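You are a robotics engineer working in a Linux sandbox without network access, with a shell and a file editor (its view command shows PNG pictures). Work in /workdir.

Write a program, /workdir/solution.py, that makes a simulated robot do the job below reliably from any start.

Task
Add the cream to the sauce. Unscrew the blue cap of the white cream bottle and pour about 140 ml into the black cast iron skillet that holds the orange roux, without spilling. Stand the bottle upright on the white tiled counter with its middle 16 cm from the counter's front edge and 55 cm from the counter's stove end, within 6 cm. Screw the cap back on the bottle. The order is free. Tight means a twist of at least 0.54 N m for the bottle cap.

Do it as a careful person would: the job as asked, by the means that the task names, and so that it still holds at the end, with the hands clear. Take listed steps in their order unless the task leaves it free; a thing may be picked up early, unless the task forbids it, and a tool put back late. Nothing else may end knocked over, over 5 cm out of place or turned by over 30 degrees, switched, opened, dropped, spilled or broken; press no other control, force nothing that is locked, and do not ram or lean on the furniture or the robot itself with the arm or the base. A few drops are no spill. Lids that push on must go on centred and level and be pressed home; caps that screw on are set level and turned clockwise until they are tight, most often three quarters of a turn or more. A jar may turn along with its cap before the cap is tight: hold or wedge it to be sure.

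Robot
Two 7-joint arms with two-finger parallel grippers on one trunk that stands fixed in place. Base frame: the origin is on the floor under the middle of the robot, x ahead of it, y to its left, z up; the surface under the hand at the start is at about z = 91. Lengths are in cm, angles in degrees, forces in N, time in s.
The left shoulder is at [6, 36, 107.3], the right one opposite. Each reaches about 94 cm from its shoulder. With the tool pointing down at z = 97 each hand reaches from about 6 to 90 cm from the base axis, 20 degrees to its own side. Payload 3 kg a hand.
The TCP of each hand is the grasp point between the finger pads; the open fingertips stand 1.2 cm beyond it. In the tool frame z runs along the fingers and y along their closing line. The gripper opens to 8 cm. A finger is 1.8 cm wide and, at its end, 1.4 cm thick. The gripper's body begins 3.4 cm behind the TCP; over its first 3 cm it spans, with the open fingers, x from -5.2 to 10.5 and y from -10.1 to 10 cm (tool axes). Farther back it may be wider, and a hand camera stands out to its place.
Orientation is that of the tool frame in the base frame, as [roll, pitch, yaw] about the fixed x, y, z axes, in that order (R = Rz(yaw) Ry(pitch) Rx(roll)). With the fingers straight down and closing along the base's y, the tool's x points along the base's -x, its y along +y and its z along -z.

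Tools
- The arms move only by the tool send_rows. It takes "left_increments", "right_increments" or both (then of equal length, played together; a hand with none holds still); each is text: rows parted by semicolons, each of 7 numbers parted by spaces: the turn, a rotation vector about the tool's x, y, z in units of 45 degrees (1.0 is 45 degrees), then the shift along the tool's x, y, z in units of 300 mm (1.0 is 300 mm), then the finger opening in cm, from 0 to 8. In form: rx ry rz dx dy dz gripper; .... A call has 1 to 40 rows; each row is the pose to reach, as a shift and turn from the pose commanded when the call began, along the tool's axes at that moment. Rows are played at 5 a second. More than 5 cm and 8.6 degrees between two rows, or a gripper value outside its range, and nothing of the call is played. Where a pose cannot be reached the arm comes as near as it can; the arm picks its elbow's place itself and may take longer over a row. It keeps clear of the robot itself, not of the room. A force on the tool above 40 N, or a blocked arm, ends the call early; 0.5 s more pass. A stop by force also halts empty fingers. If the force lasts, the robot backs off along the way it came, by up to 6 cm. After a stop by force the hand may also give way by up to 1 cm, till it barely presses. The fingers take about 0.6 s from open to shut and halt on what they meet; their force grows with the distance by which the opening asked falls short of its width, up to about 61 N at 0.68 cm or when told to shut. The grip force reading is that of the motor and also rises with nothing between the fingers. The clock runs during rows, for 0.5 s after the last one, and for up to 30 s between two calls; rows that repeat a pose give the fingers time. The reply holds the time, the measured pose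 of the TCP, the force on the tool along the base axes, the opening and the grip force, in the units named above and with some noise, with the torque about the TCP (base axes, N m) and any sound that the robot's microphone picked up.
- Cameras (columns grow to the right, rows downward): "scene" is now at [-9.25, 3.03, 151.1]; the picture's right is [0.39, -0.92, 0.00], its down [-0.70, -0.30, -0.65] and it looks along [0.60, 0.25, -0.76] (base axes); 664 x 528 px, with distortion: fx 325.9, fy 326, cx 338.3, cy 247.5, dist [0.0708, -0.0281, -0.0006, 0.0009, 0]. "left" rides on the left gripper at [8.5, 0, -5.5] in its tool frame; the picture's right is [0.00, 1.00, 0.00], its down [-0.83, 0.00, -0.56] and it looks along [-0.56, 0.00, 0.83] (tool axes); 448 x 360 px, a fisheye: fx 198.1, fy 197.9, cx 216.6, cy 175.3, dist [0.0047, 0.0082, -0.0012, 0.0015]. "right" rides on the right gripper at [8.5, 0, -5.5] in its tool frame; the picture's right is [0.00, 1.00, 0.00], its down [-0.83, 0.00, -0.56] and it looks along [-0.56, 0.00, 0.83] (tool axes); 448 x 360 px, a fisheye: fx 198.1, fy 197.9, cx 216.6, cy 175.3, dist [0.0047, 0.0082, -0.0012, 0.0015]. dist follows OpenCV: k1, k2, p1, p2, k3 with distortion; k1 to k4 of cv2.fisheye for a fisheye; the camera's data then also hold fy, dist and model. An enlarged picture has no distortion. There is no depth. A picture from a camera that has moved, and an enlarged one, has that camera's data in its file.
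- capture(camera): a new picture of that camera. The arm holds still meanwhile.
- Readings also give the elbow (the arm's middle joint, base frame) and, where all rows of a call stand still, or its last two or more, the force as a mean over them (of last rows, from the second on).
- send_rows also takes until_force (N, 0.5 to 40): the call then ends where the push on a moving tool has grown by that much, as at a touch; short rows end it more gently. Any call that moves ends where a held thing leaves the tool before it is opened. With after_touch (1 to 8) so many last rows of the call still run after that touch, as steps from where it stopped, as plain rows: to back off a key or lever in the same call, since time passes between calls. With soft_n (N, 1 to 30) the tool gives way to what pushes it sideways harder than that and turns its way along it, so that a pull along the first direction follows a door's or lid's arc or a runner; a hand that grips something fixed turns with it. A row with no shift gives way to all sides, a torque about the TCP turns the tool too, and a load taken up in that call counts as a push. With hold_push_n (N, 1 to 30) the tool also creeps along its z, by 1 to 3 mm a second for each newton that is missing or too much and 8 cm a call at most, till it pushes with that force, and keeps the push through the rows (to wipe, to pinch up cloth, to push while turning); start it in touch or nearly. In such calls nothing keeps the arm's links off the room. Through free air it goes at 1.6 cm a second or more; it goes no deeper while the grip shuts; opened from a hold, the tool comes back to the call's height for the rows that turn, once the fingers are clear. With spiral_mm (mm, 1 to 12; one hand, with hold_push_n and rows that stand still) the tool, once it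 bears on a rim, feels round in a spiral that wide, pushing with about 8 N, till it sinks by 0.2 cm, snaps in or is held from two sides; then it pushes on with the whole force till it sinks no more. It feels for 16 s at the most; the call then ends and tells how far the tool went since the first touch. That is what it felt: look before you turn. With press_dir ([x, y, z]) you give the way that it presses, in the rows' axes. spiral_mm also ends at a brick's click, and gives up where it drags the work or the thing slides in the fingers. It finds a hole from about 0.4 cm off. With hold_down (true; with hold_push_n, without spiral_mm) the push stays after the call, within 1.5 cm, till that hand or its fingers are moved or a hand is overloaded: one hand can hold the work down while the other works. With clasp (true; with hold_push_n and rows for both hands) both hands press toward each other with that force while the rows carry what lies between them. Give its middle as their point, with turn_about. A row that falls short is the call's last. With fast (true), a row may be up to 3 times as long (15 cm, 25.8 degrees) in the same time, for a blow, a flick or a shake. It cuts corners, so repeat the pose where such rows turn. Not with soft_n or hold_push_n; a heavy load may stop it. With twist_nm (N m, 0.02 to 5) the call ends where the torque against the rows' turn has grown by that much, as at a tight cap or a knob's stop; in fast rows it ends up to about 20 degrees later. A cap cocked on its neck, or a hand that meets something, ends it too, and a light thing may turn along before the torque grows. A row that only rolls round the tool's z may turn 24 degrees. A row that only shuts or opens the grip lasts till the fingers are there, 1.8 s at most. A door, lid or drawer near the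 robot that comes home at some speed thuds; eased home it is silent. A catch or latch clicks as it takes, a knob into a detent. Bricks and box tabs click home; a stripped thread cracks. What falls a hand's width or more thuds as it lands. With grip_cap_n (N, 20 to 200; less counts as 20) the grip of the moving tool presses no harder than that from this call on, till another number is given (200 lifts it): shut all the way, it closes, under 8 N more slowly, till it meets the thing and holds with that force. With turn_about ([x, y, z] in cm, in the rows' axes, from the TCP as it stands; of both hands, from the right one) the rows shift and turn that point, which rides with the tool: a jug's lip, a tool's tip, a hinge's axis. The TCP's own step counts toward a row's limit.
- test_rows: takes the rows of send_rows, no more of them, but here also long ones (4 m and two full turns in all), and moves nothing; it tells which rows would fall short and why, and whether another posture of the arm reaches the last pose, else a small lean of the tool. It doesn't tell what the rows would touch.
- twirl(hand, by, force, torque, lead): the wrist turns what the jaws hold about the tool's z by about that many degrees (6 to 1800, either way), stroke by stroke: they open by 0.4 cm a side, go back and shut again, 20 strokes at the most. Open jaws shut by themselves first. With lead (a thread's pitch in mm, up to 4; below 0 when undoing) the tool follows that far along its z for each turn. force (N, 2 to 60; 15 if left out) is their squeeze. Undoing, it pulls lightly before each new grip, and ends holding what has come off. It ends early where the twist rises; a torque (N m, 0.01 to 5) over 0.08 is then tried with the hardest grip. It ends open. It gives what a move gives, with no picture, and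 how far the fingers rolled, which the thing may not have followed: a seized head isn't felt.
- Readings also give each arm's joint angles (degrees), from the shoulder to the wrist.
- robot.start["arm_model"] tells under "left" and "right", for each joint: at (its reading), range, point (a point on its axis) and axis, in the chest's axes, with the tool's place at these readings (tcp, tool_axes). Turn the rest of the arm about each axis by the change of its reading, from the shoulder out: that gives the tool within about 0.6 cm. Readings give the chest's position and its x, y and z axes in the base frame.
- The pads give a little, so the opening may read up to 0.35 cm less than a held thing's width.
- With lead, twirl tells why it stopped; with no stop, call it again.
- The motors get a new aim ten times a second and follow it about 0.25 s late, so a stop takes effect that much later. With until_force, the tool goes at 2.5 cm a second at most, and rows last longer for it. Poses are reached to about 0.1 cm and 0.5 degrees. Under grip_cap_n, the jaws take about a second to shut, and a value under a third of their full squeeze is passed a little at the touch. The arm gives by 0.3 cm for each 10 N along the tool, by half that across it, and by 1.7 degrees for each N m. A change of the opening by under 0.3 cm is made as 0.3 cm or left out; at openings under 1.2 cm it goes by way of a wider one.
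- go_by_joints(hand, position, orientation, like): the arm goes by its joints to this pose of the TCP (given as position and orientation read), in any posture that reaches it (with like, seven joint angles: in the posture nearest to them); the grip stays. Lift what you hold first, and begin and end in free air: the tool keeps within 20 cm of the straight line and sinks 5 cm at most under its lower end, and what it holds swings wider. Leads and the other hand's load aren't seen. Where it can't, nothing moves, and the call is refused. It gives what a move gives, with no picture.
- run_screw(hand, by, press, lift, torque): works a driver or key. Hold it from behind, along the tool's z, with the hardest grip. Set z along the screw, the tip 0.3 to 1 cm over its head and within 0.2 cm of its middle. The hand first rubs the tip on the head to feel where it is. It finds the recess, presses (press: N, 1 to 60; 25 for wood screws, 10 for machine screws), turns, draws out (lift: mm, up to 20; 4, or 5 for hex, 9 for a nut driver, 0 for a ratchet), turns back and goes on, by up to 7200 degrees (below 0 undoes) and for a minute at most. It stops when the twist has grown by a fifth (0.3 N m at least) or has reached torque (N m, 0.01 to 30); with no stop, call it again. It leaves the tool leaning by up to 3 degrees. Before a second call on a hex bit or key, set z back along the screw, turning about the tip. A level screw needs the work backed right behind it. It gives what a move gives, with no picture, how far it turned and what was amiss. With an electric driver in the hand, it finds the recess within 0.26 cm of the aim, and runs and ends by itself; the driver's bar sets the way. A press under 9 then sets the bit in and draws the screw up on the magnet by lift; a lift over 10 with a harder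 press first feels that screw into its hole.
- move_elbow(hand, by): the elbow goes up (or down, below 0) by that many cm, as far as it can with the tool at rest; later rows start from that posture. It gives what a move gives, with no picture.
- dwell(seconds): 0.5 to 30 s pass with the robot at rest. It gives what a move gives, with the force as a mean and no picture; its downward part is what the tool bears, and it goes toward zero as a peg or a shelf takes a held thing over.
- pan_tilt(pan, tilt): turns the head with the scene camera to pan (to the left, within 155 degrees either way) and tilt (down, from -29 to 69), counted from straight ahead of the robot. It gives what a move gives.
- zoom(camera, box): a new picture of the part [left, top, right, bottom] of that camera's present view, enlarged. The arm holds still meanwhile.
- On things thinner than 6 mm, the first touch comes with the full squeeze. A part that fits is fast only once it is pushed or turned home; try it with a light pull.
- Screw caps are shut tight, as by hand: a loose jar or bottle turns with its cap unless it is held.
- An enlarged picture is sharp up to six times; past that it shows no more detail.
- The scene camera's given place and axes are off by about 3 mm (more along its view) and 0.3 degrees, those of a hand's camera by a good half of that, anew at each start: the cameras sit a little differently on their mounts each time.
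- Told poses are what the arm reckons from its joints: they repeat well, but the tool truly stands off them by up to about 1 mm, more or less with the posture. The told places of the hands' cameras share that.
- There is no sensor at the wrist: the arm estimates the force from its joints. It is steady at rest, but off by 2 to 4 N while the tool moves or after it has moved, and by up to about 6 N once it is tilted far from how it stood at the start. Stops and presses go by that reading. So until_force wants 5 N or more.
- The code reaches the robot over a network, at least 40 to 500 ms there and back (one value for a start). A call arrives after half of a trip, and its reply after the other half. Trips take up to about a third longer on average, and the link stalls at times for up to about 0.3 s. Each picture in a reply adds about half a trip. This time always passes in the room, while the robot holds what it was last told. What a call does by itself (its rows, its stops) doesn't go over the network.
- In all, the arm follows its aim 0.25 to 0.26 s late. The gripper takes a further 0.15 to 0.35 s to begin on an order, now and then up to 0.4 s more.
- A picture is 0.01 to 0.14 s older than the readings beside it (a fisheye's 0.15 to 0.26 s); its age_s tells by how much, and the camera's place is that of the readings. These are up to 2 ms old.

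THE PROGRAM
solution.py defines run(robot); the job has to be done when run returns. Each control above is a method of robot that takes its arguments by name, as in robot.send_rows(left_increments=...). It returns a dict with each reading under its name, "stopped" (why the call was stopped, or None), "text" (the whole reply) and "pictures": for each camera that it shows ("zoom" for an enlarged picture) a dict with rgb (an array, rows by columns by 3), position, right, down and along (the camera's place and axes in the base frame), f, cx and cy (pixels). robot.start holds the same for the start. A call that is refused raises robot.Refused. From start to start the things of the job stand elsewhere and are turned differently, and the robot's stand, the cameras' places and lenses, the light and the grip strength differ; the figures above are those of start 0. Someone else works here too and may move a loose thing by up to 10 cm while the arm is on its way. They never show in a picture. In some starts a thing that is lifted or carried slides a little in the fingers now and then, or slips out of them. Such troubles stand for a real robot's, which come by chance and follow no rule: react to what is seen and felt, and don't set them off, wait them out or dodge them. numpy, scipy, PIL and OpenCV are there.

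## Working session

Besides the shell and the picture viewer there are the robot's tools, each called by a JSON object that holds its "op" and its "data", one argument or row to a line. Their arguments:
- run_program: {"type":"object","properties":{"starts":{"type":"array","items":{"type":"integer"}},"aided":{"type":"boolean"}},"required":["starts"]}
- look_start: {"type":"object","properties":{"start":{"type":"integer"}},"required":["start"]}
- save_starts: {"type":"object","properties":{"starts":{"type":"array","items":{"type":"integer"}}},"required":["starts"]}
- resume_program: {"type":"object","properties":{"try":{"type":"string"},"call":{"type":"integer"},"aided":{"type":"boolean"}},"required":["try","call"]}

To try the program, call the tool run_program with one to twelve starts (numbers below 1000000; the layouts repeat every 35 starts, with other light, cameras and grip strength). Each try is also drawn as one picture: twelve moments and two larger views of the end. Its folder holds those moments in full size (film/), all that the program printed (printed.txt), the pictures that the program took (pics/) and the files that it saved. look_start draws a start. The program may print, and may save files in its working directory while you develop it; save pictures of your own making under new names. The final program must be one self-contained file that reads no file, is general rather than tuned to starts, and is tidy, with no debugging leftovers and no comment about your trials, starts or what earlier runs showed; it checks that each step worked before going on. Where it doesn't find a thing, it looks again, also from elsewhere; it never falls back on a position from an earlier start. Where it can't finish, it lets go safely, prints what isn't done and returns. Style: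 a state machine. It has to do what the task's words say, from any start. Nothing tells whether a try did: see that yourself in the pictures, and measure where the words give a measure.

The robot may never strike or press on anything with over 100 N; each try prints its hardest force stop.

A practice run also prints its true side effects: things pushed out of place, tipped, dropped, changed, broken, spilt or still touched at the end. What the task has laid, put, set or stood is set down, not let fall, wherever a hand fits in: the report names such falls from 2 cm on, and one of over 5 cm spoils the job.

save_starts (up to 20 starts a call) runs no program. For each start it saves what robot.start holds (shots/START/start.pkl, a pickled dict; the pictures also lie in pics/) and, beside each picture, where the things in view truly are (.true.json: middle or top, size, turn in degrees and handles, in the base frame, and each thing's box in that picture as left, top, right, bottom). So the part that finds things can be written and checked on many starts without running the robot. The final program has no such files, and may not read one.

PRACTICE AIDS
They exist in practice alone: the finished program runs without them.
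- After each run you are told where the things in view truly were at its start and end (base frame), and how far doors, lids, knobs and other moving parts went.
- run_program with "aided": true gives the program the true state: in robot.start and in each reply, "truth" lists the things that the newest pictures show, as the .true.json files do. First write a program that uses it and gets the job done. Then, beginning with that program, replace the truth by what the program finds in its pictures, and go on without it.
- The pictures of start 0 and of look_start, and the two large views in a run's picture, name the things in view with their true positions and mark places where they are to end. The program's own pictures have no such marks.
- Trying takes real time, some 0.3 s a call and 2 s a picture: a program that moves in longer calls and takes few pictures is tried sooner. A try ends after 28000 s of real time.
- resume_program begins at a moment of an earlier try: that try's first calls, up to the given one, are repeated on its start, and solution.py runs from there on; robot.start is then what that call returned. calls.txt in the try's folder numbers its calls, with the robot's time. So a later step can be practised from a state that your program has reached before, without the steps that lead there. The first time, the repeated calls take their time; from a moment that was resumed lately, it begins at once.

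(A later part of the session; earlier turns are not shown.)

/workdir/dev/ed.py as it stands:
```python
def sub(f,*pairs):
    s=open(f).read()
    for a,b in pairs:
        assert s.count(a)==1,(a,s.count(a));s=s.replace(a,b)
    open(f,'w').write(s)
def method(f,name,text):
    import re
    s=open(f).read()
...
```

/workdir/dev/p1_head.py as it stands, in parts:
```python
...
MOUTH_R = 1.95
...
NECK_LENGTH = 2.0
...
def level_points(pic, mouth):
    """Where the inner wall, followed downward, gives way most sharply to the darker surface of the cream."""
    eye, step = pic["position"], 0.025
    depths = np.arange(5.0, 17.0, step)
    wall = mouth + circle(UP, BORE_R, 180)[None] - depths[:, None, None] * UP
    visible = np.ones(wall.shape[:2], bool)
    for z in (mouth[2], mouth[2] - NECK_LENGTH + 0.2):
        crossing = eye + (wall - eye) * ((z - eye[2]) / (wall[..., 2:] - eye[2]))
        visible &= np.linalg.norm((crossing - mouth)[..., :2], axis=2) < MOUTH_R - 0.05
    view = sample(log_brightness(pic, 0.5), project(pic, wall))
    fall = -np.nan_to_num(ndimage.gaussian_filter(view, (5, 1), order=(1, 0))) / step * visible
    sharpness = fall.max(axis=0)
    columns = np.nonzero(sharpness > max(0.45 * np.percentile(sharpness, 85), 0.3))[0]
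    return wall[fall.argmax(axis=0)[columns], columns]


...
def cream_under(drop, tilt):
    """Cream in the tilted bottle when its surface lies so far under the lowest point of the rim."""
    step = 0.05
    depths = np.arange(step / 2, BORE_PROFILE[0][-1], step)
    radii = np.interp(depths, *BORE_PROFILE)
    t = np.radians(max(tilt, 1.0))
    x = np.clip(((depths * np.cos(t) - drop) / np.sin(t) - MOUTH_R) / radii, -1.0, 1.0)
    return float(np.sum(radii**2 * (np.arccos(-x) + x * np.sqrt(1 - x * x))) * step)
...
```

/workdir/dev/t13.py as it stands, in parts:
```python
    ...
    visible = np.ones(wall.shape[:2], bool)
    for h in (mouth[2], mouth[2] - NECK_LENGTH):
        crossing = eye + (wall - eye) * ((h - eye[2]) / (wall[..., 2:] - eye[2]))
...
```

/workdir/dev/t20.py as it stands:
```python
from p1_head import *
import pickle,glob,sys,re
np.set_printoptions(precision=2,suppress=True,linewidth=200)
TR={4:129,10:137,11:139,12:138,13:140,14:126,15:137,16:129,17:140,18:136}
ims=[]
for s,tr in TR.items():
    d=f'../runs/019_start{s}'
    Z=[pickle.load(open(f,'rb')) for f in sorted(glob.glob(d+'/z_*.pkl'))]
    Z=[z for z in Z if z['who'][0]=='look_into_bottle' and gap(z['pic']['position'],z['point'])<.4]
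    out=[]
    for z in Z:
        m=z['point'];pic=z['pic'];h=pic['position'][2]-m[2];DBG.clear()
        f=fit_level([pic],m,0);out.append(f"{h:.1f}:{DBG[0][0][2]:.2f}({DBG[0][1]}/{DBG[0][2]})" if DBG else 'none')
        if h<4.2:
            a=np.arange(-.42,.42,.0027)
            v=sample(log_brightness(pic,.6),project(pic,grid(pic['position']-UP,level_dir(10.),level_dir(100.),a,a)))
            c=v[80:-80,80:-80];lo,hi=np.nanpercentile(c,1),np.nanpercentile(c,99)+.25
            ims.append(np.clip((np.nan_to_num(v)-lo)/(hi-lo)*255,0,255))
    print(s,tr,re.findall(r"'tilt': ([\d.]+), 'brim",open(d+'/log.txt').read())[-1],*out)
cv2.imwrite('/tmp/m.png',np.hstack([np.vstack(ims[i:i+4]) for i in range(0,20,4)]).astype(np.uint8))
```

View /tmp/m.png

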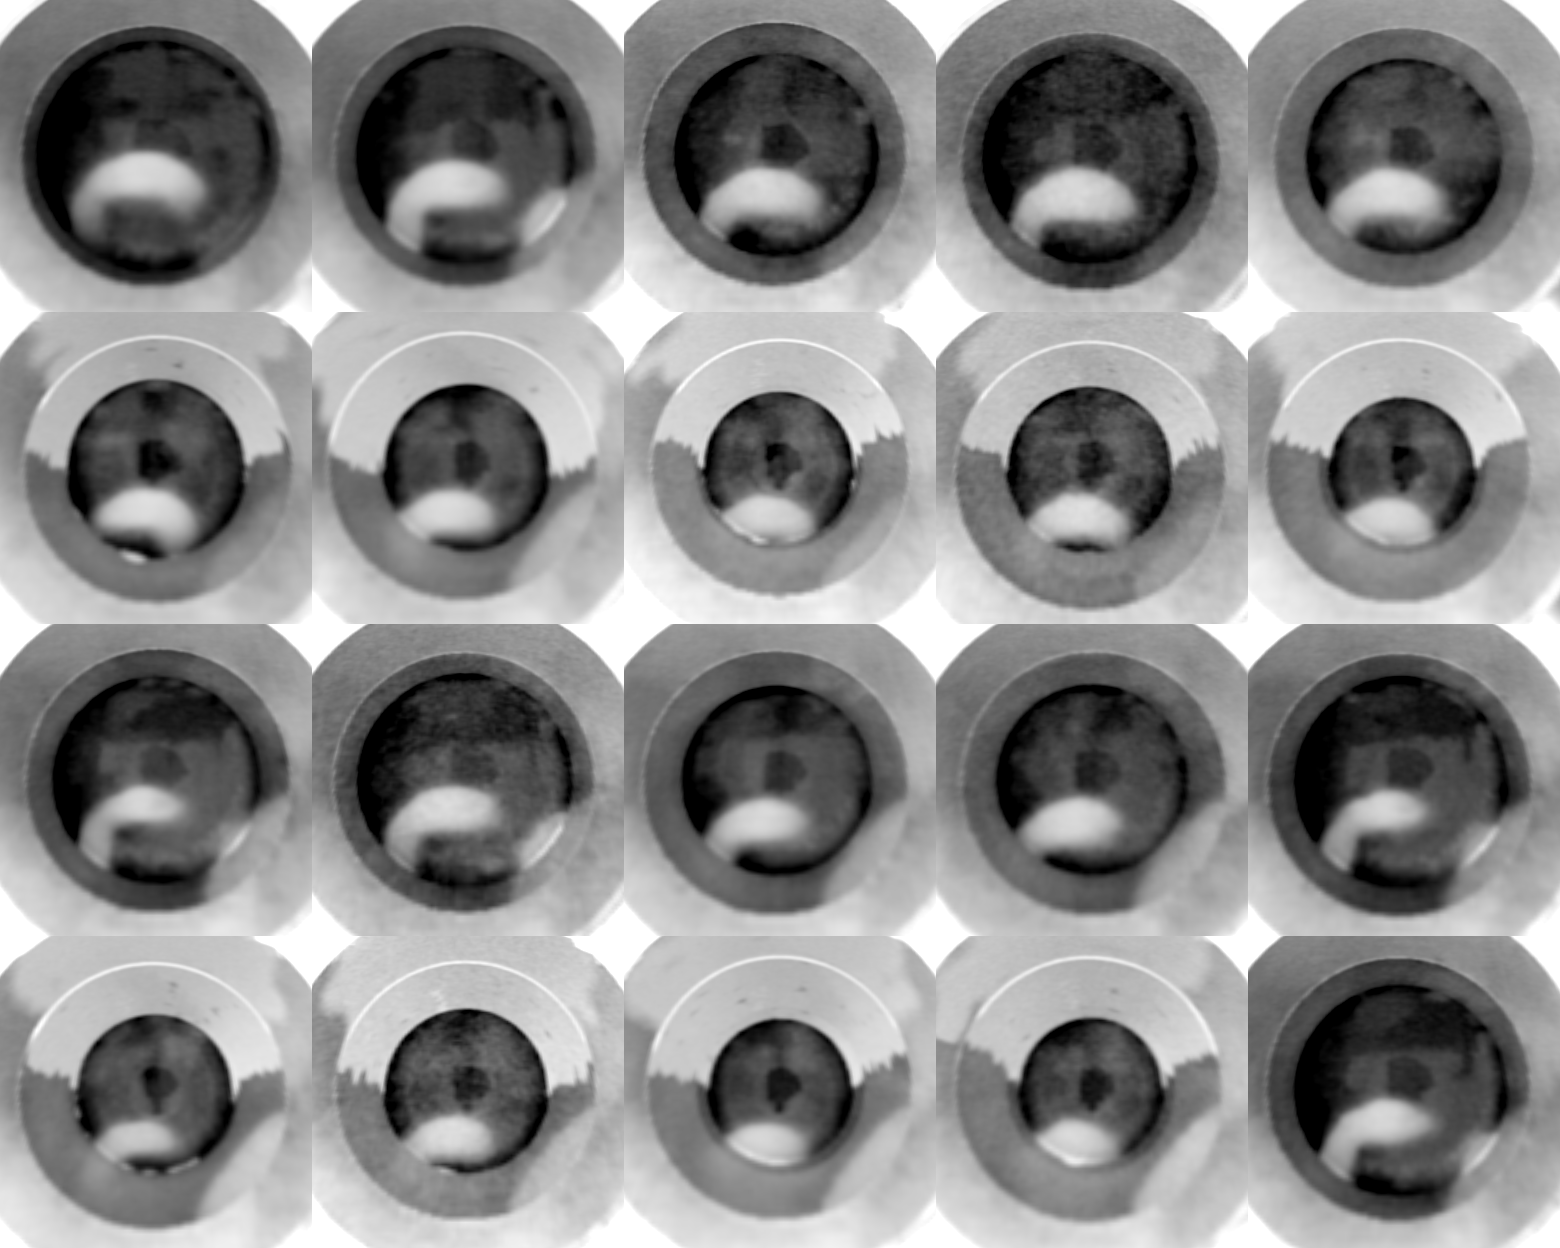

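```bash
cd /workdir/dev && python3 - <<'E'
from ed import *
sub('p1_head.py',("mouth[2] - NECK_LENGTH + 0.2):","mouth[2] - NECK_LENGTH):"),("< MOUTH_R - 0.05\n","< MOUTH_R - 0.08\n"),("np.arange(5.0, 17.0, step)","np.arange(5.0, 20.0, step)"))
E
python3 t20.py | cut -c1-150; for d in ../runs/019*; do echo $d $(grep "STATE proceed" $d/log.txt | grep -o "mouth_in_hand': array([^)]*" | cut -c22-) $(grep "STATE proceed" $d/log.txt | grep -o "mouth_error': array([^)]*" | head -1| cut -c20-); done; cat > t21.py <<'E'
import p1_head as H
from p1_head import *
np.set_printoptions(precision=2,suppress=True,linewidth=200)
D=np.array([[7.93,11.65,83.37,129],[9.39,13.8,87.49,137],[8.7,12.8,86.07,139],[8.82,12.84,86.35,138],[9.65,14.3,88.06,140],[10.6,15.35,90.18,126],[8.93,12.75,86.52,137],[10.49,15.54,89.89,129],[10.06,15.02,88.94,140],[9.13,13.27,86.95,136],[9.88,14.42,88.59,145]])
def setp(r0,r1): H.BORE_PROFILE=([0,2,3,4.3,5.3,17.9],[1.95,1.95,2.75,3.45,r0,r1])
def true(da,film):
    d=np.arange(5,17.9,.05);return np.interp(da,(d+3.7)*3.65/(np.interp(d,*H.BORE_PROFILE)-film)-3.7,d)
def res(p):
    setp(*p[:2]);return [cream_under(true(a,0),0)-cream_under(true(b,p[2]),0)-v for a,b,t,v in D]+[(p[2]-.07)*30]
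f=least_squares(res,[3.7,3.3,.07],diff_step=1e-3);print(f.x,f.fun);setp(*f.x[:2])
full=np.array([cream_under(true(a,0),0) for a in D[:,0]]);o=np.argsort(full)
br=np.array([brentq(lambda b:cream_under(-b,t)-(F-v),-3,5) for F,(a,b,t,v) in zip(full,D)])
print(np.c_[full,full-D[:,3],D[:,2],br][o].T)
E
python3 t21.py
```

```text
4 129 83.37 3.7:7.91(99/99) none 3.7:11.65(107/129) 4.8:11.66(102/124)
10 137 87.49 3.7:9.37(99/99) 4.8:9.41(101/101) 3.7:13.78(100/105) 4.9:13.99(91/101)
11 139 86.07 3.8:8.71(85/85) 4.8:8.72(102/102) 3.7:12.84(94/101) 4.8:12.67(98/110)
12 138 86.35 3.8:8.84(99/99) 4.8:8.80(103/103) 3.8:12.86(95/100) 4.8:12.76(102/106)
13 140 88.06 3.7:9.65(120/121) 4.8:9.66(166/166) 3.8:14.31(85/93) 4.8:14.36(86/88)
14 126 90.18 3.7:10.61(110/111) 4.9:10.58(126/131) 3.7:15.32(84/90) 4.8:15.51(86/89)
15 137 86.52 3.8:8.93(115/115) 4.7:8.94(130/130) 3.7:12.74(96/105) 4.9:12.78(109/116)
16 129 89.89 3.7:10.47(134/134) 4.9:10.50(107/110) 3.7:15.56(84/86) 4.9:15.51(82/86)
17 140 88.94 3.8:10.04(145/145) 4.8:10.08(161/161) 3.7:15.00(89/91) 4.8:15.11(83/88)
18 136 86.95 3.7:9.11(73/73) 4.8:9.14(105/105) 3.7:9.08(86/86) 4.8:9.11(103/103) 3.7:9.13(88/88) 4.8:9.14(101/101) 3.7:13.22(89/110) 4.9:13.47(91/102)
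../runs/019_start10 ([11.57, 0.03, 0.49] ([11.58, 0.06, 0.48] ([-0.31, 0.19, 0. ]
../runs/019_start11 ([11.67, -0.01, 0.52] ([11.24, -0.04, 0.41] ([ 0.13, 0.18, -0.02]
../runs/019_start12 ([11.59, -0.02, 0.55] ([11.61, 0.02, 0.56] ([0.07, 0.09, 0.07]
../runs/019_start13 ([11.6 , -0.11, 0.35] ([10.97, -0.01, 0.24] ([11.65, 0.03, 0.49] ([ 0.15, -0.03, -0.18]
../runs/019_start14 ([11.64, 0.24, 0.68] ([11.65, 0.18, 0.44] ([-0.04, -0.02, 0.21]
../runs/019_start15 ([11.64, 0.02, 0.31] ([11.09, 0.02, 0.32] ([11.71, -0.07, 0.46] ([ 0.17, 0.01, -0.05]
../runs/019_start16 ([11.6 , 0.02, 0.37] ([10.77, 0.04, 0.25] ([11.58, 0.01, 0.42] ([ 0.18, -0. , -0.01]
../runs/019_start17 ([11.69, -0.05, 0.34] ([11.67, -0.01, 0.34] ([ 0.1 , 0.03, -0.02]
../runs/019_start18 ([11.65, -0.03, 0.35] ([11.63, -0.02, 0.42] ([-0.15, -0. , 0.03]
../runs/019_start4 ([11.62, -0.03, 0.44] ([11.08, 0. , 0.28] ([11.73, -0.04, 0.44] ([ 0.03, -0.16, 0.27]
[ 4.45  2.85 -0.15] [  7.94   0.32  -1.13  -3.44  -0.43   5.3   -8.49   9.17   1.23  -2.02 -10.3   -6.48]
[[237.05 240.25 253.48 259.27 266.65 275.28 284.04 290.95 294.81 299.14 327.71]
 [111.05 111.25 113.48 114.27 126.65 138.28 148.04 153.95 156.81 160.14 198.71]
 [ 90.18  89.89  88.94  88.59  88.06  87.49  86.95  86.52  86.35  86.07  83.37]
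 [  0.01  -0.04  -0.18  -0.23  -0.19  -0.17  -0.17  -0.18  -0.19  -0.2   -0.31]]
```

```bash
cd /workdir/dev; wc -l p1_head.py p2_rig.py p3_job.py; cat p1_head.py
```

```text
  437 p1_head.py
  117 p2_rig.py
  492 p3_job.py
 1046 total
"""Adds cream to the sauce in the skillet, then leaves the bottle capped at its place.

Lengths are in cm, angles in degrees, volumes in ml; places are in the robot's base frame.
"""
from collections import Counter
from contextlib import suppress

import cv2
import numpy as np
from scipy import ndimage
from scipy.optimize import brentq, least_squares
from scipy.spatial.transform import Rotation, Slerp

# The job
DOSE = 140.0
DOSE_SLACK = 13.0
POURS = 3
FROM_FRONT = 16.0
FROM_STOVE = 55.0
PLACE_SLACK = 5.0
TIGHT = 0.9
COUNTER_Z = 91.0

# The bottle; heights count from its foot
BODY_R = 3.75
BORE_R = 3.65
MOUTH_R = 1.95
MOUTH_H = 18.14
NECK_LENGTH = 2.0
FILM = 0.1
BRIM = 0.6
PITCH = 3.0
ON_RIM = 0.9
CAP_R = 2.4
CAP_THICK = 1.5
CAP_H = 17.67
BORE_PROFILE = ([0.0, NECK_LENGTH, 3.0, 4.3, 5.3, 17.9], [MOUTH_R, MOUTH_R, 2.75, 3.45, BORE_R, BORE_R])

# The skillet
PAN_R = 13.0
PAN_H = 4.5
PAN_HANDLE = 26.0

# The grippers
SIDES = {"left": 1.0, "right": -1.0}
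OPEN = 8.0
AROUND_CAP = 6.0
REACH = 93.4
CARRY_H = 17.6
CARRY_LIFT = 4.8
HOLD_H = 6.5
HOLD_DEPTH = 0.45
HOLD_HEADING = 100.0
TWIST_H = 18.0
TWIST_HEADING = 190.0
TRAVEL_H = 15.3
POUR_H = 13.0
POUR_HEADING = 80.0
LOOKOUTS = [("scene", 10.0, 45.0), ("scene", 25.0, 42.0), ("scene", -10.0, 42.0), ("right", 30.0, 0.0),
            ("left", -30.0, 0.0), ("scene", 0.0, 55.0), ("scene", 5.0, 30.0)]

UP = np.array([0.0, 0.0, 1.0])


# ---------------------------------------------------------------- geometry

def unit(v):
    return v / np.linalg.norm(v, axis=-1, keepdims=True)


def level_dir(heading):
    """Horizontal unit vector(s) at a heading."""
    a = np.radians(heading)
    return np.stack([np.cos(a), np.sin(a), np.zeros_like(a)], axis=-1)


def heading_of(v):
    return float(np.degrees(np.arctan2(v[1], v[0])))


def at_height(point, z):
    return np.array([point[0], point[1], z])


def gap(a, b):
    """Distance between two points as seen from above."""
    return float(np.hypot(a[0] - b[0], a[1] - b[1]))


def turn(axis, angle):
    return Rotation.from_rotvec(np.radians(angle) * axis).as_matrix()


def leaning(axis):
    """The turn that takes the vertical to an axis; a lean too small to be sure of counts as none."""
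    pivot = np.cross(UP, axis)
    lean = np.degrees(np.arcsin(np.linalg.norm(pivot)))
    return turn(unit(pivot), lean) if lean > 3 else np.eye(3)


def tool_axes(heading, dip):
    """The fingers point along the heading, dipped under the horizontal, with the camera on top."""
    ahead, left = level_dir(heading), level_dir(heading + 90.0)
    return turn(left, dip) @ np.column_stack([UP, -left, ahead])


def circle(axis, radius, count):
    u = unit(np.cross(axis, np.eye(3)[np.argmin(np.abs(axis))]))
    a = np.linspace(0.0, 2 * np.pi, count, endpoint=False)[:, None]
    return radius * (np.cos(a) * u + np.sin(a) * np.cross(axis, u))


def path(poses, step, swing):
    """Poses from the first through the others, eased at both ends, at most step cm and swing degrees apart."""
    points = np.array([point for point, _ in poses], float)
    turns = Rotation.from_matrix([axes for _, axes in poses])
    legs = np.maximum(np.linalg.norm(np.diff(points, axis=0), axis=1) / step,
                      np.degrees((turns[1:] * turns[:-1].inv()).magnitude()) / swing)
    marks = np.r_[0, np.cumsum(legs + 1e-3)]
    rows = np.arange(1, np.ceil(marks[-1]) + 3)
    pace = np.minimum(np.minimum(rows, rows[::-1]), 3)
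    stations = np.cumsum(pace) / pace.sum() * marks[-1]
    places = np.column_stack([np.interp(stations, marks, c) for c in points.T])
    return list(zip(places, Slerp(marks, turns)(stations).as_matrix()))


# ---------------------------------------------------------------- cameras

def project(cam, points):
    """Pixels (column, row) at which a camera sees points."""
    d = np.asarray(points, float) - cam["position"]
    x, y, z = d @ cam["right"], d @ cam["down"], d @ cam["along"]
    k = cam.get("dist")
    if cam.get("model") == "fisheye":
        r = np.hypot(x, y) + 1e-12
        t = np.arctan2(r, z)
        scale = t * (1 + k[0] * t**2 + k[1] * t**4 + k[2] * t**6 + k[3] * t**8) / r
        x, y = x * scale, y * scale
    else:
        z = np.maximum(z, 1e-3)
        x, y = x / z, y / z
        if k is not None:
            r2 = np.minimum(x * x + y * y, 2.5)
            scale = 1 + k[0] * r2 + k[1] * r2**2 + k[4] * r2**3
            x, y = x * scale, y * scale
    return np.stack([cam["cx"] + cam["f"] * x, cam["cy"] + cam.get("fy", cam["f"]) * y], axis=-1)


def ray(cam, pixel):
    """Unit vector from a camera through a pixel."""
    x = (pixel[0] - cam["cx"]) / cam["f"]
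    y = (pixel[1] - cam["cy"]) / cam.get("fy", cam["f"])
    side = unit(x * cam["right"] + (y + 1e-9) * cam["down"])
    t = np.linspace(0.0, 1.45, 600)[:, None]
    fan = np.cos(t) * cam["along"] + np.sin(t) * side
    middle = np.array([cam["cx"], cam["cy"]])
    reach = np.linalg.norm(project(cam, cam["position"] + fan) - middle, axis=1)
    t = np.interp(np.linalg.norm(pixel - middle), reach, t[:, 0])
    return np.cos(t) * cam["along"] + np.sin(t) * side


def sample(image, pixels):
    """Image values at a grid of pixels; nan outside the image."""
    pixels = np.clip(pixels, -1e4, 1e4).astype(np.float32)
    return cv2.remap(image.astype(np.float32), pixels[..., 0], pixels[..., 1], cv2.INTER_LINEAR,
                     borderMode=cv2.BORDER_CONSTANT, borderValue=(np.nan,) * 4)


def grid(origin, first, second, a, b):
    """Points origin + a * first + b * second, with a along the rows and b along the columns."""
    return origin + a[:, None, None] * first + b[None, :, None] * second


def log_brightness(pic, blur=0.7):
    return np.log(cv2.GaussianBlur(pic["rgb"].astype(np.float32).mean(axis=2), (0, 0), blur) + 6.0)


def blueness(pic, blur=0.7):
    """Log ratio of blue to red; zero on white and grey things, whatever the camera's colour cast."""
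    rgb = cv2.GaussianBlur((pic["rgb"] / pic["white"]).astype(np.float32), (0, 0), blur) + 8.0
    return np.log(rgb[..., 2] / rgb[..., 0])


def white_of(pic):
    """The colour cast of a wide picture, from its bright parts."""
    rgb = pic["rgb"].reshape(-1, 3).astype(float)
    rgb = rgb[rgb.max(axis=1) < 252]
    white = np.median(rgb[rgb[:, 2] >= np.percentile(rgb[:, 2], 85)], axis=0)
    return white / white.mean()


def disc(radius):
    size = 2 * int(radius) + 1
    return cv2.getStructuringElement(cv2.MORPH_ELLIPSE, (size, size))


def peak(scores):
    return np.unravel_index(np.argmax(scores), scores.shape)


# ---------------------------------------------------------------- finding things

def find_front_edge(pic):
    """A point of the counter's front edge and the heading that leads from it to the wall."""
    light = log_brightness(pic)
    depths, across = np.arange(5.0, 50.0, 0.25), np.arange(-35.0, 25.0, 0.5)
    white = np.percentile(light, 80)
    best, found = 0.4, None
    for heading in np.arange(-20.0, 20.1, 0.5):
        inward = level_dir(heading)
        view = sample(light, project(pic, grid(COUNTER_Z * UP, inward, level_dir(heading + 90), depths, across)))
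        edge = np.clip(np.nan_to_num(view[26:-8] - view[22:-12]), -0.2, 0.3).mean(axis=1)
        over_cupboard = np.median(np.nan_to_num(view[28:-6] - view[:-34]), axis=1)
        uneven = np.median(np.abs(np.nan_to_num(view[34:] - view[26:-8])), axis=1)
        too_dark = np.maximum(white - 0.25 - np.median(np.nan_to_num(view[28:-6]), axis=1), 0.0)
        score = 2 * edge + np.minimum(over_cupboard, 0.3) - uneven - 2 * too_dark
        if score.max() > best:
            best, found = score.max(), (COUNTER_Z * UP + depths[24 + score.argmax()] * inward, heading)
    return found


def find_counter(pic):
    """The counter's front corner at the stove, and the heading from its front edge to the wall.

    The stove is told by its pair of burners; the counter ends where tile changes to enamel before them.
    """
    edge = find_front_edge(pic)
    if edge is None:
        return None
    origin, heading = edge
    inward, leftward = level_dir(heading), level_dir(heading + 90)
    cell = 0.25
    depths, across = np.arange(5.0, 70.0, cell), np.arange(-15.0, 95.0, cell)
    pixels = project(pic, grid(origin, inward, leftward, depths, across))
    light, blue = sample(log_brightness(pic), pixels), sample(blueness(pic), pixels)

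    filled = np.nan_to_num(light, nan=np.nanmedian(light))
    core = cv2.dilate(cv2.GaussianBlur(filled, (0, 0), 1.0 / cell), disc(2.0 / cell))
    around = [ndimage.shift(filled, 8.5 / cell * level_dir(h)[:2], order=0, mode="nearest") for h in range(0, 360, 20)]
    burner = np.percentile(around, 35, axis=0) - core
    front, back = (burner[np.abs(depths - depth) < 8].max(axis=0) for depth in (20, 54))
    pair = front + ndimage.maximum_filter1d(back, int(5 / cell))
    if min(front[pair.argmax()], pair.max() - front[pair.argmax()]) < 0.3:
        return None

    tile = (light - 3 * blue)[depths < 55]
    step = np.median(np.nan_to_num(tile[:, :-6] - tile[:, 6:]), axis=0)
    places = across[3:-3]
    step[np.abs(across[pair.argmax()] - 16.5 - places) > 3] = 0
    if step.max() < 0.03:
        return None
    return origin + places[step.argmax()] * leftward, heading


def fit_skillet(pic, rough):
    """The middle of the skillet's rim, sought near a rough place, and the heading of its handle."""
    light = log_brightness(pic)
    headings = np.arange(0.0, 360.0, 4.0)
    spokes = level_dir(headings)
    shifts = np.arange(-11.0, 11.01, 0.25)
    middles = grid(at_height(rough, COUNTER_Z + PAN_H), level_dir(0.0), level_dir(90.0), shifts, shifts)
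    middles = middles.reshape(-1, 1, 3)
    inside, outside = (sample(light, project(pic, middles + r * spokes)) for r in (PAN_R - 0.4, PAN_R + 0.4))
    rim = np.clip(np.nan_to_num(outside - inside), -0.5, 1.0).mean(axis=1)
    DBG.append(rim.max().round(2).item())
    if rim.max() < 0.33:
        return None
    middle = middles[rim.argmax(), 0]
    bars = middle + np.arange(PAN_R + 2, PAN_HANDLE - 3)[:, None, None] * spokes
    dark = np.nan_to_num(sample(light, project(pic, bars - 0.5 * UP)), nan=6.0).mean(axis=0)
    return middle, headings[dark.argmin()]


def find_skillet(pic):
    """The black rim round the largest pool of orange on the counter."""
    cell = 0.5
    xs, ys = np.arange(5.0, 85.0, cell), np.arange(-55.0, 65.0, cell)
    plane = grid((COUNTER_Z + 1.5) * UP, level_dir(0.0), level_dir(90.0), xs, ys)
    pixels = project(pic, plane)
    light, blue = sample(log_brightness(pic), pixels), sample(blueness(pic), pixels)
    white = light > np.nanpercentile(light, 70)
    orange = (blue < np.median(blue[white]) - 0.5) & (light > np.median(light[white]) - 0.85)
    pool = disc(8.5 / cell).astype(np.float32)
    cover = cv2.filter2D(orange.astype(np.float32), -1, pool / pool.sum(), borderType=cv2.BORDER_CONSTANT)
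    while cover.max() > 0.15:
        rough = plane[peak(cover)]
        cover[np.linalg.norm(plane - rough, axis=2) < 10] = 0
        skillet = fit_skillet(pic, rough)
        if skillet:
            return skillet
    return None


def blue_spots(pic):
    """Pixels of a wide picture that may show the cap, likeliest first."""
    light = log_brightness(pic, 1.5)
    score = blueness(pic, 1.5) - 0.3 * np.maximum(light - np.percentile(light, 80) + 0.9, 0.0)
    rows, columns = np.nonzero((score == ndimage.maximum_filter(score, 31)) & (score > 0.16))
    return [np.array([columns[i], rows[i]], float) for i in np.argsort(-score[rows, columns])[:4]]


def blue_blobs(pic):
    """Solid blue patches: the ray to each and the distance that a cap would have there."""
    blue = blueness(pic, 1.0)
    for threshold in (0.17, 0.35, 0.0):
        mask = cv2.morphologyEx((blue > threshold).astype(np.uint8), cv2.MORPH_OPEN, disc(2))
        outlines, _ = cv2.findContours(mask, cv2.RETR_EXTERNAL, cv2.CHAIN_APPROX_SIMPLE)
        for outline in sorted(outlines, key=cv2.contourArea, reverse=True)[:3]:
            hull = cv2.convexHull(outline)[:, 0]
            if cv2.contourArea(outline) > max(0.85 * cv2.contourArea(hull), 0.05 * cv2.arcLength(hull, True)**2):
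                rays = np.array([ray(pic, pixel) for pixel in hull])
                spread = np.linalg.norm(rays[:, None] - rays[None], axis=2).max() + 1 / pic["f"]
                middle = (hull.min(axis=0) + hull.max(axis=0)) / 2
                yield ray(pic, middle), np.hypot(2 * CAP_R, 0.6 * CAP_THICK) / spread


def fit_cap(pic, middle, axis, may_lean):
    """Fits the cap's outline to the border of the blue area; gives the cap's middle and axis."""
    rgb = cv2.GaussianBlur(pic["rgb"].astype(np.float32), (0, 0), 0.8)
    blue = blueness(pic, 1.0)
    side_is_blue = unit(pic["position"] - middle) @ axis < 0.78  # from higher up it mirrors the bottle
    for span in (0.3, 0.15, 0.07, 0.07):
        rim = circle(axis, CAP_R, 64)
        rings = [0.97 * rim + 0.5 * CAP_THICK * axis, rim + 0.4 * CAP_THICK * axis, rim - 0.5 * CAP_THICK * axis]
        shape = np.vstack(rings if side_is_blue else rings[:2])
        corners = shape[cv2.convexHull(project(pic, middle + shape).astype(np.float32), returnPoints=False)[:, 0]]
        corners = np.vstack([corners, corners[:1]])
        run = np.r_[0, np.cumsum(np.linalg.norm(np.diff(project(pic, middle + corners), axis=0), axis=1))]
        stations = np.linspace(0, run[-1], 90, endpoint=False)
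        outline = np.column_stack([np.interp(stations, run, c) for c in corners.T])
        pixels = project(pic, middle + outline)
        along = unit(np.roll(pixels, -1, axis=0) - np.roll(pixels, 1, axis=0))
        normals = np.column_stack([along[:, 1], -along[:, 0]])
        normals *= np.sign(np.sum(normals * (pixels - pixels.mean(axis=0))))
        size = run[-1] / (2 * np.pi)
        if not 8 < size < len(rgb):
            return None
        steps = np.arange(-(span * size + 4), span * size + 4, 0.5)
        lines = pixels[:, None] + steps[None, :, None] * normals[:, None]
        fall = -ndimage.gaussian_filter1d(np.clip(sample(blue, lines), -0.25, 0.6), 3, axis=1, order=1)
        change = np.linalg.norm(ndimage.gaussian_filter1d(sample(rgb, lines), 1.5, axis=1, order=1), axis=2)
        fall, change = np.nan_to_num(fall), np.nan_to_num(change)
        near = np.abs(steps - steps[fall.argmax(axis=1)][:, None] - 1.0) <= 2.5
        edges = pixels + steps[(change * near).argmax(axis=1)][:, None] * normals
        seen = fall.max(axis=1) > 0.015
        if seen.mean() < 0.45:
            return None

        def misfit(guess):
            moved = guess[:3] + outline + may_lean * np.cross(guess[3:], outline)
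            return np.r_[np.sum((project(pic, moved) - edges) * normals, axis=1)[seen] / size, 0.1 * guess[3:]]

        fit = least_squares(misfit, np.r_[middle, 0, 0, 0], loss="cauchy", f_scale=span / 6)
        middle, axis = fit.x[:3], unit(axis + np.cross(fit.x[3:], axis))
    agreeing = np.sum(np.abs(fit.fun[:-3]) < 0.025 + 0.5 / size)
    DBG.append(agreeing.item())
    return (middle, axis) if agreeing > 0.6 * len(outline) else None


def find_cap(pic, may_lean):
    """The middle and axis of the cap in an enlarged picture of a hand's camera."""
    for way, distance in blue_blobs(pic):
        cap = 6 < distance < 45 and fit_cap(pic, pic["position"] + distance * way, UP, may_lean)
        if cap:
            return cap
    return None


def fit_mouth(pic, guess):
    """The middle of the upright open bottle's rim, seen from above."""
    light = log_brightness(pic, 1.0)
    spokes = circle(UP, 1.0, 72)
    shifts = np.arange(-1.5, 1.51, 0.05)
    middles = np.vstack([grid(guess + dz * UP, level_dir(0.0), level_dir(90.0), shifts, shifts).reshape(-1, 1, 3)
                         for dz in (-0.3, 0.0, 0.3)])
    lip, inside = (sample(light, project(pic, middles + r * spokes)) for r in (MOUTH_R + 0.05, MOUTH_R - 0.08))
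    middle = middles[np.clip(np.nan_to_num(lip - inside), -0.2, 0.2).mean(axis=1).argmax(), 0]
    for span in (0.16, 0.08):
        points = middle + (MOUTH_R + np.arange(-span, span, 0.005))[None, :, None] * spokes[:, None]
        lines = project(pic, points)
        rise = np.nan_to_num(ndimage.gaussian_filter1d(np.exp(sample(light, lines)), 3, axis=1, order=1))
        edges = lines[np.arange(len(spokes)), rise.argmax(axis=1)]
        outward = unit(lines[:, -1] - lines[:, 0])
        fit = least_squares(lambda m: np.sum((project(pic, m + MOUTH_R * spokes) - edges) * outward, axis=1),
                            middle, loss="cauchy", f_scale=0.7)
        middle = fit.x
    return middle if np.mean(np.abs(fit.fun) < 1.2) > 0.6 else None


def level_points(pic, mouth):
    """Where the inner wall, followed downward, gives way most sharply to the darker surface of the cream."""
    eye, step = pic["position"], 0.025
    depths = np.arange(5.0, 20.0, step)
    wall = mouth + circle(UP, BORE_R, 180)[None] - depths[:, None, None] * UP
    visible = np.ones(wall.shape[:2], bool)
    for z in (mouth[2], mouth[2] - NECK_LENGTH):
        crossing = eye + (wall - eye) * ((z - eye[2]) / (wall[..., 2:] - eye[2]))
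        visible &= np.linalg.norm((crossing - mouth)[..., :2], axis=2) < MOUTH_R - 0.08
    view = sample(log_brightness(pic, 0.5), project(pic, wall))
    fall = -np.nan_to_num(ndimage.gaussian_filter(view, (5, 1), order=(1, 0))) / step * visible
    sharpness = fall.max(axis=0)
    columns = np.nonzero(sharpness > max(0.45 * np.percentile(sharpness, 85), 0.3))[0]
    return wall[fall.argmax(axis=0)[columns], columns]


def fit_level(pics, mouth, wet):
    """How far the cream stands under the rim; on a wet wall the line seen is the foot of the film."""
    points = [level_points(pic, mouth) for pic in pics]
    eyes = np.vstack([np.tile(pic["position"], (len(found), 1)) for pic, found in zip(pics, points)])
    points = np.vstack(points)
    if len(points) < 50:
        return None

    def misfit(guess):
        onto = (mouth[2] - guess[2] - eyes[:, 2:]) / (points - eyes)[:, 2:]
        offsets = (eyes + onto * (points - eyes) - mouth)[:, :2] - guess[:2]
        return np.r_[np.linalg.norm(offsets, axis=1) - BORE_R + wet * FILM, 0.2 * guess[:2]]

    starts = np.percentile(mouth[2] - points[:, 2], (20, 50, 80))
    fit = min((least_squares(misfit, [0, 0, depth], loss="cauchy", f_scale=0.03) for depth in starts),
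              key=lambda fit: fit.cost)
    agreeing = np.abs(fit.fun[:-2]) < 0.04
    DBG.append((fit.x,agreeing.sum().item(),len(points)))
    return fit.x[2] if agreeing.sum() > max(45, 0.5 * len(points)) and np.hypot(*fit.x[:2]) < 1.0 else None


# ---------------------------------------------------------------- the cream

def cream_under(drop, tilt):
    """Cream in the tilted bottle when its surface lies so far under the lowest point of the rim."""
    step = 0.05
    depths = np.arange(step / 2, BORE_PROFILE[0][-1], step)
    radii = np.interp(depths, *BORE_PROFILE)
    t = np.radians(max(tilt, 1.0))
    x = np.clip(((depths * np.cos(t) - drop) / np.sin(t) - MOUTH_R) / radii, -1.0, 1.0)
    return float(np.sum(radii**2 * (np.arccos(-x) + x * np.sqrt(1 - x * x))) * step)
DBG=[]
```

```bash
cd /workdir/dev; cat p2_rig.py; cat p9_dev.py calib.py datagrab.py resume.py ed.py
```

```text
# ---------------------------------------------------------------- the robot

class Stuck(Exception):
    """The job cannot go on."""


class Halted(Exception):
    """A move was cut short: a hand met something or lost its load."""


class Rig:
    """The robot's controls in terms of poses; a pose is a place and a matrix with the tool's axes as columns."""

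    def __init__(self, robot):
        self.robot = robot
        self.readings = dict(robot.start)
        self.jaws = {hand: OPEN for hand in SIDES}
        self.loads = {}
        self.views = {name: dict(pic, white=white_of(pic)) for name, pic in robot.start["pictures"].items()}
        self.view_poses = {hand: self.pose(hand) for hand in SIDES}
        self.shoulders = {hand: np.add(robot.start["arm_model"][hand]["point"][0], robot.start["chest position"])
                          for hand in SIDES}

    def call(self, control, **arguments):
        reply = getattr(self.robot, control)(**arguments)
        self.readings.update(reply)
        return reply

    def pose(self, hand):
        axes = Rotation.from_euler("xyz", self.readings[hand + "_orientation"], degrees=True).as_matrix()
        return np.array(self.readings[hand + "_position"], float), axes

    def holds(self, hand, radius):
        return hand in self.loads and -0.5 < self.readings[hand + "_width"] - 2 * radius < 0.2

    def lost(self, hand):
        return hand in self.loads and not self.holds(hand, self.loads[hand])

    def play(self, paths, **options):
        """Plays a list of poses for each given hand; where they feel their way, tells whether they touched."""
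        feeling = "until_force" in options or "hold_push_n" in options
        count = max(map(len, paths.values()))
        for first in range(0, count, 40):
            rows = {}
            for hand, poses in paths.items():
                here, axes = self.pose(hand)
                poses = (poses + poses[-1:] * (count - len(poses)))[first:first + 40]
                numbers = [[*Rotation.from_matrix(axes.T @ a).as_rotvec(degrees=True) / 45, *axes.T @ (p - here) / 30,
                            self.jaws[hand]] for p, a in poses]
                rows[hand + "_increments"] = "; ".join(" ".join(f"{n:.5f}" for n in row) for row in numbers)
            stopped = self.call("send_rows", **rows, **options)["stopped"]
            if any(map(self.lost, paths)) or (stopped and not feeling):
                raise Halted(stopped or "a hand lost its load", list(paths))
            if stopped:
                return True
        return False

    def move_all(self, stops, step=4.5, swing=8.0, **options):
        paths = {hand: path([self.pose(hand), *poses], step, swing) + [poses[-1]] for hand, poses in stops.items()}
        return self.play(paths, **options)

    def move(self, hand, *stops, **options):
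        return self.move_all({hand: stops}, **options)

    def shift(self, hand, offset, **options):
        here, axes = self.pose(hand)
        return self.move(hand, (here + offset, axes), **options)

    def back_off(self, hand, distance, **options):
        self.shift(hand, -distance * self.pose(hand)[1][:, 2], **options)

    def grip(self, hand, radius, force):
        """Shuts the fingers on a round thing; opens them again where it is not between them."""
        self.jaws[hand] = 0.0
        self.play({hand: [self.pose(hand)] * 2}, grip_cap_n=force)
        self.loads[hand] = radius
        if self.lost(hand):
            self.release(hand)
        return hand in self.loads

    def release(self, hand, opening=OPEN):
        self.loads.pop(hand, None)
        self.jaws[hand] = opening
        self.play({hand: [self.pose(hand)] * 2})

    def capture(self, camera):
        pic = self.call("capture", camera=camera)["pictures"][camera]
        self.views[camera] = dict(pic, white=self.views[camera]["white"])
        if camera in SIDES:
            self.view_poses[camera] = self.pose(camera)
        return self.views[camera]

    def camera(self, name):
        """A camera's data as it stands now."""
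        view = self.views[name]
        if name not in SIDES:
            return view
        (then, old_axes), (now, axes) = self.view_poses[name], self.pose(name)
        change = axes @ old_axes.T
        return dict(view, position=now + change @ (view["position"] - then),
                    **{key: change @ view[key] for key in ("right", "down", "along")})

    def zoom(self, name, point, radius):
        """An enlarged picture of what lies within a radius of a point."""
        camera = self.camera(name)
        size = np.array(camera["rgb"].shape[1::-1])
        share = 2 * radius * camera["f"] / np.linalg.norm(point - camera["position"]) / size[1]
        half = np.clip(share, 1 / 6, 0.95) * size / 2
        middle = np.clip(project(camera, point), half, size - half)
        box = [int(v) for v in np.r_[middle - half, middle + half]]
        return dict(self.call("zoom", camera=name, box=box)["pictures"]["zoom"], white=camera["white"])

    def face(self, pan, tilt):
        self.call("pan_tilt", pan=pan, tilt=tilt)
        return self.capture("scene")


# ======== development logging
import time as _time
np.set_printoptions(precision=2, suppress=True, linewidth=220)
_log = open("log.txt", "a", buffering=1)
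def L(*a): print(*a, file=_log)
_call = Rig.call
_n = [0]
def _logged(self, control, **k):
    w = _time.time(); r = _call(self, control, **k); _n[0] += 1
    R = self.readings
    hs = [h for h in SIDES if h + "_increments" in k or k.get("hand") == h]
    if control == "twirl": hs = list(SIDES)
    L("  #%d %s t=%s wall=%.0f" % (_n[0], control, r.get("t"), _time.time() - w), {a: b for a, b in k.items() if "incr" not in a})
    for h in hs:
        L("      ", h, R[h + "_position"], "z", self.pose(h)[1][:, 2], "F", R[h + "_contact_force"], "T", R[h + "_torque"], "w", R[h + "_width"], R[h + "_grasp_force"], "q", np.round(R[h + "_joint angles"]).astype(int), "el", np.round(R[h + "_elbow"]))
    ex = [l for l in r["text"].split("\n") if not l.startswith(("t:", "left_", "right_", "chest", "head", "taken", "left joints", "right joints")) and "times; it has" not in l]
    if ex: L("       !!", ex)
    if control in ("capture", "zoom"):
        for t in r.get("truth", []):
            if t["name"] in ("crema bottle", "bottle cap", "cast iron skillet"): L("       truth", t["name"], t["centre"], "yaw", t["yaw"], "tilt", t["tilt"])
    return r
Rig.call = _logged
def _wrap(name, show=lambda r: r):
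    f = globals()[name]
    def g(*a, **k):
        r = f(*a, **k); L("    ", name, "->", show(r), DBG); DBG.clear(); return r
    globals()[name] = g
for _f in ("fit_cap", "fit_mouth", "fit_skillet", "find_counter", "fit_level"): _wrap(_f)
import functools as _ft, inspect as _insp
def _state(name):
    f = getattr(Job, name)
    @_ft.wraps(f)
    def g(self, *a, **k):
        L("STATE", name, _time.strftime("%X"), "t", self.rig.readings["t"], {k: (round(float(v), 2) if isinstance(v, float) else v) for k, v in vars(self).items() if k in ("cap", "full", "left_over", "tilt", "brim", "mouth_in_hand", "cap_in_hand", "mouth_error") and v is not None})
        return f(self, *a, **k)
    setattr(Job, name, g)
_names = [n for n, v in vars(Job).items() if _insp.isfunction(v)]
for _f in _names[_names.index("survey"):]: _state(_f)

import pickle as _pk, sys as _sys
_zoom = Rig.zoom
def _z(self, name, point, radius):
    p = _zoom(self, name, point, radius)
    f = _sys._getframe(1)
    _pk.dump(dict(pic=p, name=name, point=point, who=(f.f_code.co_name, f.f_back.f_code.co_name), poses={h: self.pose(h) for h in SIDES}, truth={t["name"]: t for t in self.readings.get("truth", [])}), open("z_%03d.pkl" % _n[0], "wb"))
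    return p
Rig.zoom = _z
POURS=1
_t=Job.tipped
def tipped(self,t):
    p=self.pan;self.pan=np.array([self.goal[0]-5,self.goal[1]-2,95.]);r=_t(self,t);self.pan=p;return r
Job.tipped=tipped
_li=Job.look_into_bottle
def look_into_bottle(self,m,s,h):
    r=_li(self,m,s,h)
    if s==0: _li(self,m,0.,4.8)
    return r
Job.look_into_bottle=look_into_bottle
_c2=Rig.call
def _c3(self,control,**k):
    if control=='dwell': self.zoom('scene',self.pose('right')[0]+self.pose('right')[1][:,0]*9,20)
    return _c2(self,control,**k)
Rig.call=_c3

def resumed(robot, **loads):
    class R2:
        def __getattr__(s,n): return getattr(robot,n)
    r=R2(); st=dict(robot.start); st.update(robot.dwell(seconds=.5)); st['pictures']={c:robot.capture(camera=c)['pictures'][c] for c in('scene','left','right')}; r.start=st
    j=Job(r);g=j.rig;g.loads=loads
    for h in loads: g.jaws[h]=0.
    return j,g
def sub(f,*pairs):
    s=open(f).read()
    for a,b in pairs:
        assert s.count(a)==1,(a,s.count(a));s=s.replace(a,b)
    open(f,'w').write(s)
def method(f,name,text):
    import re
    s=open(f).read()
    m=re.search(r'^( *)def '+name+r'\(.*?\n(?:(?:\1 +.*)?\n)*',s,re.M)
    tail='\n' if m[1] else '\n\n'
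    if m[0].endswith('\n\n\n'): tail='\n\n'
    open(f,'w').write(s[:m.start()]+(text.strip('\n')+'\n'+tail if text else '')+s[m.end():])
```

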